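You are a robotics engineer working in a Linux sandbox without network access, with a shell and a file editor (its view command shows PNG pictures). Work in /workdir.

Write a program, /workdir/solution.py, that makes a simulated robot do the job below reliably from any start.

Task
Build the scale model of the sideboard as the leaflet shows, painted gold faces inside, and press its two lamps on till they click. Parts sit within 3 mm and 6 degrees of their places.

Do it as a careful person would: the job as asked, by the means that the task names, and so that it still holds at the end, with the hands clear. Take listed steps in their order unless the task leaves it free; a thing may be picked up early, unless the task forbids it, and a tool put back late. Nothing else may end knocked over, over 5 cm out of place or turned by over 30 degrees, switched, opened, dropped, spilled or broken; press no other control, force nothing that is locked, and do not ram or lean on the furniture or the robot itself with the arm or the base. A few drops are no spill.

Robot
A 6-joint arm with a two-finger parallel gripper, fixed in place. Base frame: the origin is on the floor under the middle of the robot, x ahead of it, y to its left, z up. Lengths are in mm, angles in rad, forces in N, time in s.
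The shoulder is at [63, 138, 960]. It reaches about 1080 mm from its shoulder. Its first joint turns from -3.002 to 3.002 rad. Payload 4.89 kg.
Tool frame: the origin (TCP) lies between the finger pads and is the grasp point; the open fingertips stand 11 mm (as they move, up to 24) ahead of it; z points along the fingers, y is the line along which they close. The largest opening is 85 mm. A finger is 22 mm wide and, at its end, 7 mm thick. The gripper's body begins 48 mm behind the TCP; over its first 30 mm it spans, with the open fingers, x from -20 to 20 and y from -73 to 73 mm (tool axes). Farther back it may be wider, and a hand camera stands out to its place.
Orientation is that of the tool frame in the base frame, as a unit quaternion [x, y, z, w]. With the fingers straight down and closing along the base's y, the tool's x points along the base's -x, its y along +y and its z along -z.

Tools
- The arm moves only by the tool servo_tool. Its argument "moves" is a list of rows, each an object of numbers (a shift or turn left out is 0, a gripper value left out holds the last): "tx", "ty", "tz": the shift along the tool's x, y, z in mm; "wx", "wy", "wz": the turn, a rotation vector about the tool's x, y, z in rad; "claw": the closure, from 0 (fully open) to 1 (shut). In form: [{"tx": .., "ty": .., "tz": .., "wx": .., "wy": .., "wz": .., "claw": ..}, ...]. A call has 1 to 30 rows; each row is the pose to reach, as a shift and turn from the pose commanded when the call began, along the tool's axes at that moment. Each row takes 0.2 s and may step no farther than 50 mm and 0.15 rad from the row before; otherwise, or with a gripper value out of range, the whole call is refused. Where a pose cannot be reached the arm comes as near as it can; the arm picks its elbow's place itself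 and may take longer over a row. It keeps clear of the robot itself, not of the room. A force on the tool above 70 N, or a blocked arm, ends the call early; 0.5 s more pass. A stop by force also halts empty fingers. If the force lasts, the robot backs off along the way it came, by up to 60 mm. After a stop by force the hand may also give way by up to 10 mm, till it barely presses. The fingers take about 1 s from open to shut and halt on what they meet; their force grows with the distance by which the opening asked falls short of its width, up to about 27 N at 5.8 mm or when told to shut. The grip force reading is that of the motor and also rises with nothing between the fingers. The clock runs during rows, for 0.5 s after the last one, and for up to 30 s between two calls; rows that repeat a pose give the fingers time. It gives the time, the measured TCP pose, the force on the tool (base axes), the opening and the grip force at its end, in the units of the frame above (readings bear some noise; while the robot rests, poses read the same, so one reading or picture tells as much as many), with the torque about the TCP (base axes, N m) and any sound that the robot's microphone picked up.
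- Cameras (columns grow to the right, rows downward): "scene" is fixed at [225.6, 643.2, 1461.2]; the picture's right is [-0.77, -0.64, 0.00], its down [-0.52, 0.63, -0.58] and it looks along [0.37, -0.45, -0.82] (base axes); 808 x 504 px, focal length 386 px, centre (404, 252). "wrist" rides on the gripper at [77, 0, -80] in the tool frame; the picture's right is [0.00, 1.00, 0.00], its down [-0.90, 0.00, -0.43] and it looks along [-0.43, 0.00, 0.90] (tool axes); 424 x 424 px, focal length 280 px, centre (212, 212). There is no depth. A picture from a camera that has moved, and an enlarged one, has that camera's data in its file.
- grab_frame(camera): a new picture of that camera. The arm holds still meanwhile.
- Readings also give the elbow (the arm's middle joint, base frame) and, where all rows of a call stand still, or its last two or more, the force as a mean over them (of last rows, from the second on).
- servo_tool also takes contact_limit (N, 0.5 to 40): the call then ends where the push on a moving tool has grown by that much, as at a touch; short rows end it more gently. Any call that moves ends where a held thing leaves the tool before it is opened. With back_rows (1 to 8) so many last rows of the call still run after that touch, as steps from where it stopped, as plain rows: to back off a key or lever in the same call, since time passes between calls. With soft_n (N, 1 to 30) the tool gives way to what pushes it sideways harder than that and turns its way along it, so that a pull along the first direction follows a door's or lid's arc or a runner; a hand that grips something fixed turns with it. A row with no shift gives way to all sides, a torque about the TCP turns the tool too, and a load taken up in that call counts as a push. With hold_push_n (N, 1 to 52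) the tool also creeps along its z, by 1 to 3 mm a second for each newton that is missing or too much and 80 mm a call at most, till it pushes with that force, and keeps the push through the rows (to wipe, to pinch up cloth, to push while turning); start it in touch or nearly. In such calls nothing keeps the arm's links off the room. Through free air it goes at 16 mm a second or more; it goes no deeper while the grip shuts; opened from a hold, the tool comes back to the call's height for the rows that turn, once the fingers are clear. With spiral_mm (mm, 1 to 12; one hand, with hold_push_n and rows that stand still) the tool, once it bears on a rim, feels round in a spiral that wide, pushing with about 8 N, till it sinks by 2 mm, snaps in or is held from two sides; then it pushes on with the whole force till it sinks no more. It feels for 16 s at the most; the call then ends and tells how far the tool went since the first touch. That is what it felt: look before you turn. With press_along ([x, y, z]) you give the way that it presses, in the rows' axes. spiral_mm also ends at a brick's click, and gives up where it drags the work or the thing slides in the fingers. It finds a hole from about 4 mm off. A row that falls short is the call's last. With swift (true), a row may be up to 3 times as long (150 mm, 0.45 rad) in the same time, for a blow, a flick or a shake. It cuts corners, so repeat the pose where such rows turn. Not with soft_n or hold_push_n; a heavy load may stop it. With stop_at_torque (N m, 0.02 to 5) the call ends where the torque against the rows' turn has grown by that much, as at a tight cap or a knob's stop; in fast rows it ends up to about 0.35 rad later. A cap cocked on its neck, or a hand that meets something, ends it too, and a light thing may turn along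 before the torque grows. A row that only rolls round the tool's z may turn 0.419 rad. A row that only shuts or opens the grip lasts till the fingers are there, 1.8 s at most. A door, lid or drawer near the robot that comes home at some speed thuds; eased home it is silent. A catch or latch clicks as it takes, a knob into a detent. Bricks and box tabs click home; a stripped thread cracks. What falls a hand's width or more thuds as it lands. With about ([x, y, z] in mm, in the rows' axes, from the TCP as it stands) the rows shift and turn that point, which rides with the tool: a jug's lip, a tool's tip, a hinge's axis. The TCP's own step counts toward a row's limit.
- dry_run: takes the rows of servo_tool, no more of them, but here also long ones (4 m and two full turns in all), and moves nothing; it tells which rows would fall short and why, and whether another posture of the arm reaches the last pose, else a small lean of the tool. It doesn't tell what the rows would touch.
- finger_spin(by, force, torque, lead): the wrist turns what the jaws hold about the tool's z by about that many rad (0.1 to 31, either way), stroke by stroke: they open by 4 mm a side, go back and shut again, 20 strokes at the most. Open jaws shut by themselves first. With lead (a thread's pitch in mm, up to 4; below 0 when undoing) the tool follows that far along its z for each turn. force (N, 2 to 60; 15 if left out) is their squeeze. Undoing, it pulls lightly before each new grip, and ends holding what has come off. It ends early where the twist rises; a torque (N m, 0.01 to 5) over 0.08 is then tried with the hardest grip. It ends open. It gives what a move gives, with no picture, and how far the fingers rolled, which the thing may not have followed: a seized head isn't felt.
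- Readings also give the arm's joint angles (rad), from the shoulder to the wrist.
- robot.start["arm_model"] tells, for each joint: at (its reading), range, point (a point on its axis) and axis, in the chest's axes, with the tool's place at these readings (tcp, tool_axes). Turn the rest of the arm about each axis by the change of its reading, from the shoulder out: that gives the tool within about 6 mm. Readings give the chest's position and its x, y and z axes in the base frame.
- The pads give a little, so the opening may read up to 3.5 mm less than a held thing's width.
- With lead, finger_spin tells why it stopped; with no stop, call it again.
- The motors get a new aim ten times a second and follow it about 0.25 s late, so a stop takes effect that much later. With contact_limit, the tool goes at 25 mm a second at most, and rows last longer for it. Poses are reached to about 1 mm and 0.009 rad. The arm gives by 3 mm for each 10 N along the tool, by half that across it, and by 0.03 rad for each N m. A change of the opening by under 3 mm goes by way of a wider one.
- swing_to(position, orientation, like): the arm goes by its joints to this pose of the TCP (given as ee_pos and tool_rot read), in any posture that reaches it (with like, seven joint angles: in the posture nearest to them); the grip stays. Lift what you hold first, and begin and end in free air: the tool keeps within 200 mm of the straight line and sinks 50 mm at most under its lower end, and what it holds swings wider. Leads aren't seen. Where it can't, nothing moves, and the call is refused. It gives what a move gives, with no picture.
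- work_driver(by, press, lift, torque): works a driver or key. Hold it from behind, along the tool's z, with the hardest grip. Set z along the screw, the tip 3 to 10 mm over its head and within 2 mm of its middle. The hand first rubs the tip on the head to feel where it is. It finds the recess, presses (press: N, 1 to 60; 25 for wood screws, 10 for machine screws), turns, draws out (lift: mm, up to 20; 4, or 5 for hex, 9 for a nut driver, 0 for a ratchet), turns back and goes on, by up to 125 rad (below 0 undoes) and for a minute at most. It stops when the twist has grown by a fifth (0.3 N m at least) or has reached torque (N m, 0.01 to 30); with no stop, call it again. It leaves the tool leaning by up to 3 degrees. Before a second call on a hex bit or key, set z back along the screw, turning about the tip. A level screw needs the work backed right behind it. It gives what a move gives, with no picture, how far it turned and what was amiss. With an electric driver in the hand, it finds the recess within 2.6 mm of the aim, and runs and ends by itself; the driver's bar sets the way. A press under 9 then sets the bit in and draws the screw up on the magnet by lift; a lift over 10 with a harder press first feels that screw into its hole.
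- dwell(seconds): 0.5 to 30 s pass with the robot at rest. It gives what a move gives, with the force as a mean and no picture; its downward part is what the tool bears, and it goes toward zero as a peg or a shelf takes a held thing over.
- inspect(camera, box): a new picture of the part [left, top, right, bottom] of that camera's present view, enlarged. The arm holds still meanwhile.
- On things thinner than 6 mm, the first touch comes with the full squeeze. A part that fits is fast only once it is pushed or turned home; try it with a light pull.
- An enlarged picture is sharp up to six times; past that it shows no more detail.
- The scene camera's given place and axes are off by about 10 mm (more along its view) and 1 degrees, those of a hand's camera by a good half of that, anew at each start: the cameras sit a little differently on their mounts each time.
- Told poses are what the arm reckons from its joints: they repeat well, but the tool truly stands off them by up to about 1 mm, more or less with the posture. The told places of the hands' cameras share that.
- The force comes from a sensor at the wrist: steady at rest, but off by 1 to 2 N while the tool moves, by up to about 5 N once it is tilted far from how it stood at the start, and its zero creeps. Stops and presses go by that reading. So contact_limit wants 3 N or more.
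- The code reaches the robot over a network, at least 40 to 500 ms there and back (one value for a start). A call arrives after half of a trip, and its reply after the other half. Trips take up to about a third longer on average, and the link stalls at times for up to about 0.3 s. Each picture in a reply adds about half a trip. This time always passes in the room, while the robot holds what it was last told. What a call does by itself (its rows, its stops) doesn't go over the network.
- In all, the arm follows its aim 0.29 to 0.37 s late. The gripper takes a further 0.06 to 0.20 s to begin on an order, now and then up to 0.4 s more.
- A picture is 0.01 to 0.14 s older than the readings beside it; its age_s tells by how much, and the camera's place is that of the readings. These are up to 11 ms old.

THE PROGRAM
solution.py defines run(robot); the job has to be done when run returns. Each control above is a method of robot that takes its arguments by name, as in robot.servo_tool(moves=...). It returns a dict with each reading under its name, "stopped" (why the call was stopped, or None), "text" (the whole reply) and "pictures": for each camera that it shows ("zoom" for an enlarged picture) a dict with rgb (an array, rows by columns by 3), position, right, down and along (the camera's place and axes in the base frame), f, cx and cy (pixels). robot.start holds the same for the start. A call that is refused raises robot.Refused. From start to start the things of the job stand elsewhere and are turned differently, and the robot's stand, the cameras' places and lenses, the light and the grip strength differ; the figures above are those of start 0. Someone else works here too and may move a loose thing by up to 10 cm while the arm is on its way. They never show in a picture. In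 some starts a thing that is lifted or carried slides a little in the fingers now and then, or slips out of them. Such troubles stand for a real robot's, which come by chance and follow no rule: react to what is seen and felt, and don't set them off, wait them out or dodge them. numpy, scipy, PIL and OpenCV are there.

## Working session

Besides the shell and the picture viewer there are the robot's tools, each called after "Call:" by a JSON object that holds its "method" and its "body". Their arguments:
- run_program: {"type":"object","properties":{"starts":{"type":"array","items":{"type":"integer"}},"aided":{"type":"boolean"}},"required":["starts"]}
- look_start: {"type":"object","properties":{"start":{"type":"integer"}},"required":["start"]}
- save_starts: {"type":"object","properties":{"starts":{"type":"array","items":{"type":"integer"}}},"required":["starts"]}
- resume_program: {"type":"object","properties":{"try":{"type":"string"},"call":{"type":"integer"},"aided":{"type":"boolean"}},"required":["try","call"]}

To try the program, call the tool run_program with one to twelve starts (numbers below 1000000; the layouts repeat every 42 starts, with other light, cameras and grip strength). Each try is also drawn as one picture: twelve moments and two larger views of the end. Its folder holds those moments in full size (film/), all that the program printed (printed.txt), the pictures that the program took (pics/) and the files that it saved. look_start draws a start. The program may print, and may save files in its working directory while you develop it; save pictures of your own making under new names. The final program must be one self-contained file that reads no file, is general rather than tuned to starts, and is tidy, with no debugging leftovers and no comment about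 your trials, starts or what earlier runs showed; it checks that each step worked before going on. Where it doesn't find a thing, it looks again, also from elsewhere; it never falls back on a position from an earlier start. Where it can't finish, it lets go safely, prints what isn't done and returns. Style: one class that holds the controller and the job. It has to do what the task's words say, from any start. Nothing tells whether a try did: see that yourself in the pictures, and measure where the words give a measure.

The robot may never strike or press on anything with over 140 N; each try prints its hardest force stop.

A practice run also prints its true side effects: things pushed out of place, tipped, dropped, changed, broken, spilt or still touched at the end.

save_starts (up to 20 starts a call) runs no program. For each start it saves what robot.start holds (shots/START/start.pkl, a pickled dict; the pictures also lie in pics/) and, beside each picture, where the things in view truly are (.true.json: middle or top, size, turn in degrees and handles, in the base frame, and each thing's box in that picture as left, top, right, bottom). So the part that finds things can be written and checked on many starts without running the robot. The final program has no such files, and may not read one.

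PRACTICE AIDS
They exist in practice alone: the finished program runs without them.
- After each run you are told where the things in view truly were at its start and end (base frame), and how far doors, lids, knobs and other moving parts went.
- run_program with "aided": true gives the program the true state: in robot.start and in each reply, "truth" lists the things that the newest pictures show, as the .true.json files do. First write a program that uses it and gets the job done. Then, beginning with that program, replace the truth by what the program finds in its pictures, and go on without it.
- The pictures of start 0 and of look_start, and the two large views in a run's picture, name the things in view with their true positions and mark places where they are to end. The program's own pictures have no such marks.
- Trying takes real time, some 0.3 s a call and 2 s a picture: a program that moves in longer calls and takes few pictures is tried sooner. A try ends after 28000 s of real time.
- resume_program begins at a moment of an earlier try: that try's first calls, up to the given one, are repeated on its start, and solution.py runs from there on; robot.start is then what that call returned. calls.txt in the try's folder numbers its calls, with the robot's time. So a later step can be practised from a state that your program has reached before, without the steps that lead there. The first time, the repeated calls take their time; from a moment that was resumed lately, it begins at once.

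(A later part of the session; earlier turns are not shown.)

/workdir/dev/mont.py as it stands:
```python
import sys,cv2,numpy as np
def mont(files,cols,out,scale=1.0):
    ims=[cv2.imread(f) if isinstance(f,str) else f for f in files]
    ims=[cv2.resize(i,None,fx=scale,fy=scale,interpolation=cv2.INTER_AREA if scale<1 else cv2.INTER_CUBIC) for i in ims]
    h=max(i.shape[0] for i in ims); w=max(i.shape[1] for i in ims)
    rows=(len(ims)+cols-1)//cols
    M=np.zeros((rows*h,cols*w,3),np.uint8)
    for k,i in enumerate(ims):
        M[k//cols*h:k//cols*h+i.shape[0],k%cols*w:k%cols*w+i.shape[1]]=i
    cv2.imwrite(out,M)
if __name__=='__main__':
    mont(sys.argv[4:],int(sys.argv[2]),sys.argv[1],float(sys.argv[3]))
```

Call:
{"method": "run_program", "body": {"starts": [7,8,9], "aided": true}}

```text
start 7: the program ran to its end; ended at 575 s after 243 calls; force stops 0; side effects: none; picture: runs/022_start7/film.png
truly, at the start (base frame, mm): model end panel middle [719.0, 384.0, 782.0], turned 45.0 degrees; model end panel middle [808.0, 295.0, 782.0], turned -135.0 degrees; model divider middle [757.0, 445.0, 747.0], turned 57.0 degrees; model shelf middle [640.0, 278.0, 757.0], turned 44.0 degrees; model shelf middle [708.0, 224.0, 757.0], turned 50.0 degrees; long model panel middle [590.0, 576.0, 782.0], turned -45.0 degrees; left-hand model door middle [328.0, 696.0, 782.0], turned -45.0 degrees; left-hand model door middle [339.0, 798.0, 782.0], turned -45.0 degrees; right-hand model door middle [257.0, 767.0, 782.0], turned -45.0 degrees; right-hand model door middle [406.0, 731.0, 782.0], turned -45.0 degrees; model top middle [431.0, 363.0, 751.0], turned -55.0 degrees; model lamp middle [266.0, 539.0, 784.0], turned -5.0 degrees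; model lamp middle [162.0, 698.0, 784.0], turned -166.0 degrees; model base middle [499.0, 484.0, 766.0], turned -45.0 degrees
truly, at the end (base frame, mm): model end panel middle [719.0, 384.0, 782.0], turned 45.0 degrees; model end panel middle [808.0, 295.0, 782.0], turned -135.0 degrees; model divider middle [847.0, 453.0, 747.0], turned 0.0 degrees; model shelf middle [640.0, 278.0, 757.0], turned 44.0 degrees; model shelf middle [708.0, 224.0, 757.0], turned 50.0 degrees; long model panel middle [590.0, 576.0, 782.0], turned -45.0 degrees; left-hand model door middle [328.0, 696.0, 782.0], turned -45.0 degrees; left-hand model door middle [339.0, 798.0, 782.0], turned -45.0 degrees; right-hand model door middle [257.0, 767.0, 782.0], turned -45.0 degrees; right-hand model door middle [406.0, 731.0, 782.0], turned -45.0 degrees; model top middle [431.0, 363.0, 751.0], turned -55.0 degrees; model lamp middle [266.0, 539.0, 784.0], turned -5.0 degrees; model lamp middle [162.0, 698.0, 784.0], turned -166.0 degrees; model base middle [499.0, 484.0, 766.0], turned -45.0 degrees
 drag #47
 drag #59
 drag #71
 study v24 divider False 0.35 [176.4 168.4 9.6 101.8 98.2] true-est [-0. 0.5 -4.6] tilt 98/98
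 drag #96
 drag #108
 drag #120
 drag #132
 drag #144
 drag #156
 study v41 divider False 0.40 [250.4 191.7 -5.5 -77.7 78.9] true-est [0.1 0.3 37.8] tilt 98/79
 LOST #208 divider w49.0 at [125. 95. 113.]
 study v61 divider True 0.75 [249.5 224.2 11.9 -41.1 98.5] true-est [-0.3 -0.9 0.8] tilt 98/99
Stopped: the divider could not be put in its place. Not done: divider, end panel, end panel, shelf, shelf, back panel, left door, left door, right doo
JUDGE 356.5 361.1 138.5 317.9 198.8 108.2 187.2 310.4 252.1 365.4 173.7 343.0 206.7
t 574.8 cpu 99 calls 243 pics 67

start 8: the program ran to its end; ended at 1186 s after 549 calls; force stops 0; side effects: none; picture: runs/022_start8/film.png
truly, at the start (base frame, mm): model end panel middle [719.0, 384.0, 782.0], turned 45.0 degrees; model end panel middle [808.0, 295.0, 782.0], turned -135.0 degrees; model divider middle [823.0, 227.0, 747.0], turned -95.0 degrees; model shelf middle [643.0, 283.0, 757.0], turned 45.0 degrees; model shelf middle [707.0, 219.0, 757.0], turned 45.0 degrees; long model panel middle [590.0, 576.0, 782.0], turned -45.0 degrees; left-hand model door middle [328.0, 696.0, 782.0], turned -45.0 degrees; left-hand model door middle [339.0, 798.0, 782.0], turned -45.0 degrees; right-hand model door middle [257.0, 767.0, 782.0], turned -45.0 degrees; right-hand model door middle [406.0, 731.0, 782.0], turned -45.0 degrees; model top middle [360.0, 436.0, 751.0], turned -56.0 degrees; model lamp middle [515.0, 868.0, 784.0], turned -11.0 degrees; model lamp middle [159.0, 643.0, 784.0], turned 18.0 degrees
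truly, at the end (base frame, mm): model end panel middle [412.0, 571.0, 818.0], turned -135.0 degrees; model end panel middle [585.0, 397.0, 818.0], turned 45.0 degrees; model divider middle [498.0, 485.0, 818.0], turned -135.0 degrees; model shelf middle [455.0, 529.0, 820.0], turned 135.0 degrees; model shelf middle [543.0, 441.0, 821.0], turned -45.0 degrees; long model panel middle [518.0, 504.0, 818.0], turned -45.0 degrees; left-hand model door middle [410.0, 532.0, 818.0], turned -45.0 degrees; left-hand model door middle [492.0, 433.0, 790.0], turned -42.0 degrees; right-hand model door middle [257.0, 767.0, 782.0], turned -45.0 degrees; right-hand model door middle [406.0, 731.0, 782.0], turned -45.0 degrees; model top middle [360.0, 436.0, 751.0], turned -56.0 degrees; model lamp middle [515.0, 868.0, 784.0], turned -11.0 degrees; model lamp middle [159.0, 643.0, 784.0], turned 18.0 degrees; model base middle [498.0, 484.0, 766.0], turned -45.0 degrees
 LOST #74 divider w49.0 at [317. 41. 127.]
 study v33 divider True 0.69 [442.6 49.3 10.5 157.2 96.9] true-est [0.9 -0.2 0.3] tilt 98/97
 LOST #206 shelf w45 at [144. -2. 165.]
 study v76 shelf True 0.77 [167.9 -31.6 8.8 91.6 22.6] true-est [0.4 0.6 0.3] tilt 159/23
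 drag #224
 study v78 shelf False 0.23 [164.7 -98.2 7.4 82.9 19.2] true-est [64.9 0.9 -0.] tilt 161/19
 drag #247
 study v85 shelf False 0.20 [162.3 -99.7 12.1 78.3 13.9] true-est [63.4 0.7 -0.9] tilt 167/14
 drag #269
 study v92 shelf False 0.13 [158.5 -105.4 8.9 -105.7 10.3] true-est [-68.2 0.7 -6.4] tilt 174/10
 drag #291
 study v99 shelf False 0.30 [158.7 -113.5 3.5 74.8 6.6] true-est [45.2 1.8 0.] tilt 175/7
 LOST #317 shelf w45 at [169. -69. 39.]
 study v112 shelf True 0.77 [170.1 -73.6 3.8 79.2 6.4] true-est [-0.4 1.2 0.4] tilt 175/6
 LOST #339 shelf w45 at [170. -74. 117.]
 study v120 shelf True 0.73 [174.6 -81.6 9.5 104.2 9.7] true-est [-0.2 1.4 1.6] tilt 10/10
 LOST #416 left door w5 at [-234. -50. 98.]
 study v148 left door True 0.73 [-264.6 -11.4 3.1 -2.8 88.4] true-est [-0.9 0.7 0.5] tilt 88/88
 LOST #520 left door w5 at [32. -36. 69.]
 study v184 left door True 0.51 [-10.8 36. 12.2 179.5 7.6] true-est [-38.1 80.5 10.3] tilt 22/8
the fingers cannot get at the left door
the fingers cannot get at the left door
the fingers cannot get at the left door
the fingers cannot get at the left door
the fingers cannot get at the left door
the fingers cannot get at the left door
the fingers cannot get at the left door
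the fingers cannot get at the left door
Stopped: the left door could not be put in its place. Not done: left door, right door, right door, top, lamp, lamp
JUDGE 1.0 0.9 0.1 1.6 1.6 0.9 0.2 30.4 251.9 365.0 179.6 467.3 313.5
t 1185.4 cpu 139 calls 549 pics 187

start 9: the program ran to its end; ended at 1475 s after 725 calls; force stops 0; side effects: none; picture: runs/022_start9/film.png
truly, at the start (base frame, mm): model end panel middle [826.0, 136.0, 782.0], turned 45.0 degrees; model end panel middle [914.0, 48.0, 782.0], turned -135.0 degrees; model divider middle [688.0, -47.0, 747.0], turned -100.0 degrees; model shelf middle [750.0, 35.0, 757.0], turned 45.0 degrees; model shelf middle [813.0, -28.0, 757.0], turned 45.0 degrees; long model panel middle [697.0, 329.0, 782.0], turned -45.0 degrees; left-hand model door middle [434.0, 448.0, 782.0], turned -45.0 degrees; left-hand model door middle [445.0, 551.0, 782.0], turned -45.0 degrees; right-hand model door middle [363.0, 519.0, 782.0], turned -45.0 degrees; right-hand model door middle [512.0, 484.0, 782.0], turned -45.0 degrees; model top middle [507.0, 157.0, 751.0], turned -50.0 degrees; model lamp middle [313.0, 400.0, 784.0], turned -173.0 degrees; model lamp middle [635.0, 650.0, 784.0], turned 114.0 degrees; model base middle [605.0, 237.0, 766.0], turned -45.0 degrees
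truly, at the end (base frame, mm): model end panel middle [518.0, 324.0, 818.0], turned -136.0 degrees; long model panel middle [624.0, 256.0, 818.0], turned -45.0 degrees; left-hand model door middle [516.0, 285.0, 818.0], turned -45.0 degrees; left-hand model door middle [606.0, 193.0, 818.0], turned -46.0 degrees; right-hand model door middle [651.0, 147.0, 818.0], turned -45.0 degrees; right-hand model door middle [561.0, 239.0, 818.0], turned -45.0 degrees; model top middle [604.0, 236.0, 857.0], turned -46.0 degrees; model lamp middle [668.0, 170.0, 904.0], turned -61.0 degrees; model lamp middle [540.0, 302.0, 904.0], turned 117.0 degrees; model base middle [604.0, 236.0, 766.0], turned -45.0 degrees
 LOST #77 end panel w5 at [166. 89. 116.]
 study v34 end panel True 0.77 [133.5 167.2 14.2 49.6 97.2] true-est [-1.2 -0.8 -0.3] tilt 97/97
 LOST #142 end panel w5 at [316. 81. 115.]
 study v56 end panel True 0.62 [317.5 81.9 18.8 -71.1 89.1] true-est [0.6 -0.1 0.4] tilt 90/89
 LOST #241 shelf w45 at [245. -13. 166.]
 study v90 shelf True 0.78 [294.9 -21.5 6.1 -85.8 1.8] true-est [1.4 -0.4 -0.] tilt 0/2
 drag #259
 study v92 shelf False 0.31 [302.4 -87.3 5.5 -85.5 1.1] true-est [-37.1 -1.1 0.7] tilt 0/1
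 drag #283
 study v99 shelf False 0.33 [304.7 -114.2 5.5 -85.3 0.7] true-est [-33.6 -1. 0.8] tilt 0/1
 drag #307
 study v106 shelf False 0.22 [293.6 -151.6 14.1 -89.3 2.5] true-est [-51.7 4.8 -7.6] tilt 0/2
 LOST #334 shelf w45 at [281. -81. 160.]
 study v119 shelf True 0.73 [298.8 -99. 5. 90.1 1.8] true-est [-1.6 0.6 1.1] tilt 0/2
 LOST #410 left door w5 at [-96. -36. 98.]
 study v145 left door True 0.73 [-121.8 -86.6 21.2 -77.1 105.2] true-est [1.1 0.3 0.9] tilt 105/105
 LOST #514 left door w5 at [33. -33. 97.]
 study v181 left door True 0.63 [32.2 -54.8 19. -0.3 90.] true-est [-0.7 -0.4 1.3] tilt 90/90
 LOST #666 lamp w44.0 at [-265. -58. 165.]
 study v236 lamp True 0.85 [-318.3 -94.2 0.5 -62.3 0.1] true-est [1. -0.7 -0.4] tilt 0/0
The sideboard is built.
JUDGE 0.0 1.4 1.1 1.6 1.9 0.9 1.0 0.7 0.4 1.3 1.5 1.4 1.4
t 1475.0 cpu 157 calls 725 pics 253
```

```bash
cd /workdir && sed -n '/^mount/,$p' runs/022_start7/detail.txt | grep -v "^ id" | sed -n '14,70p' | cut -c1-150; grep -n "servo_tool" runs/022_start7/calls.txt | sed -n '22,30p' | cut -c1-260
```

```text
 lamp [-203.2 -126.2 0. 44.9 0.1] True
 divider [185.8 150.4 11.3 102. 98.6] False
 study v18 divider True 0.74 [185.2 150. 12.1 101.9 98.3] true-est [-0.2 -1.3 0.5] tilt 98/98
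divider #41 None
 drag #47
 study v20 divider True 0.73 [181. 160.1 12. 101.9 98.3] true-est [-0.4 -1.2 0.4] tilt 98/98
divider #53 None
 drag #59
 study v22 divider True 0.75 [171.4 167. 11.7 101.9 98.2] true-est [0.3 -0.8 0.9] tilt 98/98
divider #65 None
 drag #71
 study v24 divider False 0.35 [176.4 168.4 9.6 101.8 98.2] true-est [-0. 0.5 -4.6] tilt 98/98
 rummage v27 divider True 0.68 [171.3 167.1 11.6 102. 98.1] true-est [0.3 -0.8 1.] tilt 98/98
 study v29 divider True 0.74 [171.1 166.8 12. 101.9 98.4] true-est [0.5 -1. 1.3] tilt 98/98
divider #90 None
 drag #96
 study v31 divider True 0.61 [171.7 167.3 10.9 101.8 98.] true-est [0.2 -0.2 0.5] tilt 98/98
divider #102 None
 drag #108
 study v33 divider True 0.44 [174.5 168.1 9.9 102.3 101.5] true-est [-0.4 1.8 -2.7] tilt 98/101
divider #114 None
 drag #120
 study v35 divider True 0.53 [251.1 187. -14.1 -76.8 71.2] true-est [0.3 2.1 33.5] tilt 98/71
divider #126 None
 drag #132
 study v37 divider True 0.61 [251.2 188.4 -15.3 -76.8 72.5] true-est [0.6 4.6 34.2] tilt 98/73
divider #138 None
 drag #144
 study v39 divider True 0.57 [244.1 194.6 -15.7 -75.9 71.7] true-est [0.4 3.7 35.4] tilt 98/72
divider #150 None
 drag #156
 study v41 divider False 0.40 [250.4 191.7 -5.5 -77.7 78.9] true-est [0.1 0.3 37.8] tilt 98/79
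 rummage v44 divider True 0.69 [164.3 172.3 10.4 101.9 97.4] true-est [0.2 -0. -0.] tilt 98/97
 study v46 divider True 0.75 [164.2 171.9 11.9 102.1 98.4] true-est [0.5 -1. 0.4] tilt 98/98
divider #175 ((49.0), ([0. , 19.9, 41.7]), (-0.94), 6.6, 'bench')
 pre v47 0.58 [164.3 172. 11.9 102.3 98.4]
 pre v48 0.60 [165. 172.2 11.9 102.3 98.4]
 grasp v49 #183 0.56 [0.5 0.1 0.2] true-est [0.1 -1. 0.3] tilt 98/98
 grasp v50 #186 0.70 [-0.2 1.5 -0.4] true-est [0.6 1.2 -0.6] tilt 90/90
 grasp v51 #188 0.73 [-0.1 1.4 -0.5] true-est [0.8 1.3 -1.1] tilt 90/90
 home divider #189 True [-0.1 -0.1 -0.3 -0. -0.1 0.1]
 study v53 divider True 0.74 [249.5 242.5 11.9 44.8 98.] true-est [-0.1 -1.1 0.8] tilt 98/98
divider #196 ((49.0), ([0. , 18.4, 29.3]), (-0.67), 5.5, 'base')
 pre v54 0.69 [249.7 241.8 11.9 44.7 98.]
 pre v55 0.68 [249.7 242. 11.8 44.7 98.]
 grasp v56 #205 0.62 [0.5 0.2 0.] true-est [0. -1.1 0.5] tilt 98/98
 (injected)
 LOST #208 divider w49.0 at [125. 95. 113.]
the divider slipped out of the fingers; trying again
 rummage v59 divider True 0.66 [249.4 224.4 11.1 -41. 98.1] true-est [-0.2 -0.3 0.8] tilt 98/98
 study v61 divider True 0.75 [249.5 224.2 11.9 -41.1 98.5] true-est [-0.3 -0.9 0.8] tilt 98/99
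divider #221 ((49.0), ([0. , 18.2, 29.7]), (-0.94), 4.2, 'bench')
 pre v62 0.75 [249.1 224.1 11.9 -41. 98.5]
 pre v63 0.73 [248.9 223.4 11.9 -41.1 98.5]
 grasp v64 #229 0.60 [0.8 -0.2 -0.] true-est [0.2 -1.1 -0.5] tilt 97/99
 grasp v65 #235 0.74 [0.7 1. -2.] true-est [1. 1.4 -0.9] tilt 88/88
 grasp v66 #237 0.72 [0.8 0.8 -1.8] true-est [0.7 0.8 -0.4] tilt 90/90
39:39 81.8 s servo_tool
40:40 82.9 s servo_tool
42:42 87.9 s servo_tool
43:43 91.4 s servo_tool
44:44 93.3 s servo_tool
45:45 96.1 s servo_tool
46:46 98.0 s servo_tool
47:47 99.9 s servo_tool
48:48 104.1 s servo_tool
```

```bash
cd /workdir && python3 dev/mont.py /tmp/m.png 4 0.45 runs/022_start7/v018*.jpg runs/022_start7/v020*.jpg runs/022_start7/v024*.jpg runs/022_start7/v041*.jpg runs/022_start8/v076*.jpg runs/022_start8/v182*.jpg runs/022_start8/v184*.jpg runs/022_start9/v090*.jpg; ls runs/022_start8 | tail -12
```

```text
v170_aimleftdoor.jpg
v172_aimleftdoor.jpg
v173_aimleftdoor.jpg
v174_checkleftdoor.jpg
v175_preleftdoor.jpg
v176_preleftdoor.jpg
v177_aimleftdoor.jpg
v178_aimleftdoor.jpg
v182_rumleftdoor.jpg
v184_studyleftdoor.jpg
v185_checkshelf.jpg
v186_checkshelf.jpg
```

View /tmp/m.png

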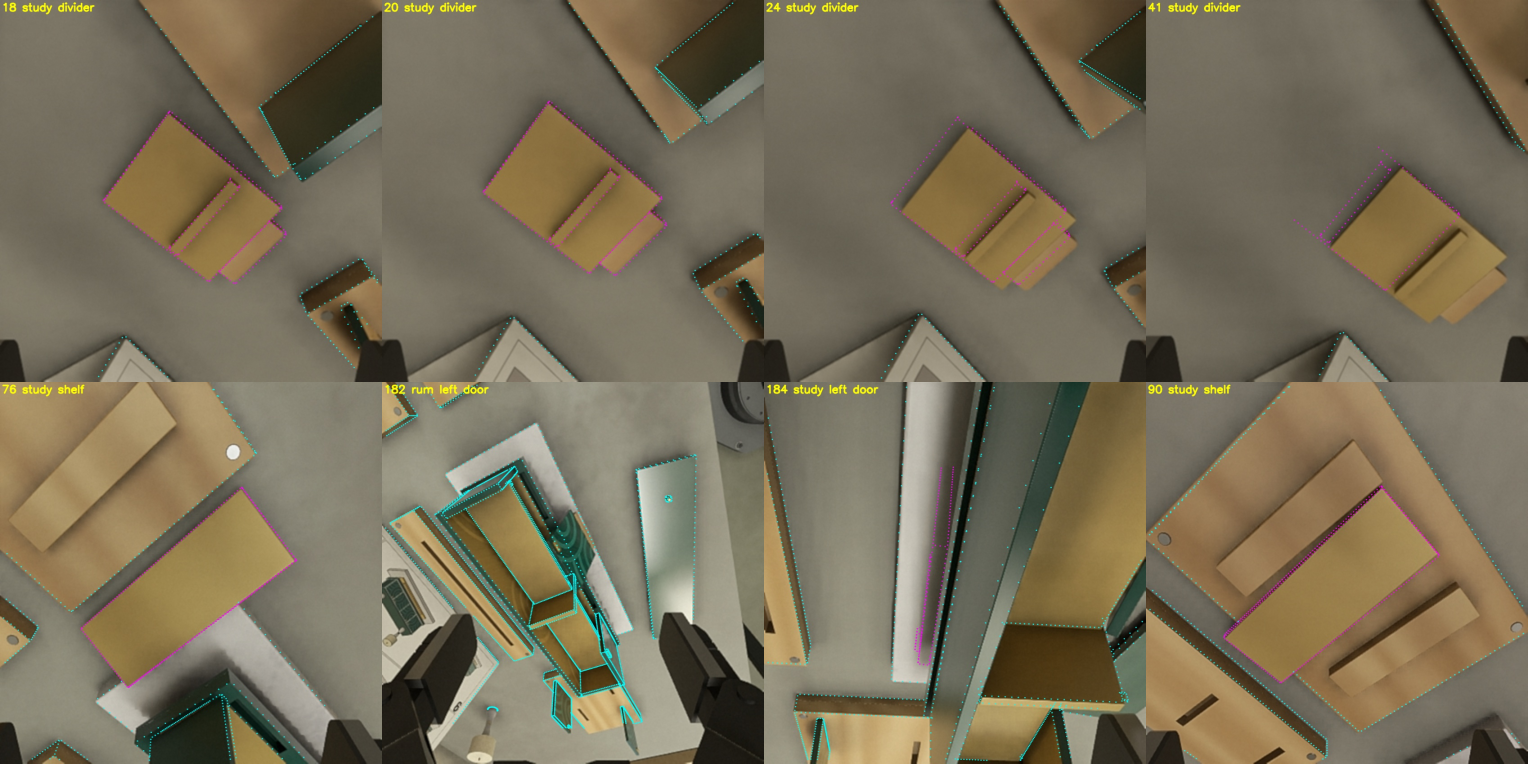

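```bash
cd /workdir; wc -l src/*.py; ls runs | tail -20
```

```text
  296 src/a_model.py
  250 src/b_arm.py
  180 src/c_eyes.py
  148 src/d_fit.py
  154 src/e_survey.py
  126 src/f_find.py
   88 src/g_plan.py
  173 src/h_hands.py
  119 src/i_job.py
 1534 total
016_start6
017_start6
018_start6
019_start0
019_start1
019_start2
019_start6
020_start0
020_start1
020_start2
020_start3
020_start4
020_start5
021_start10
021_start7
021_start8
021_start9
022_start7
022_start8
022_start9
```

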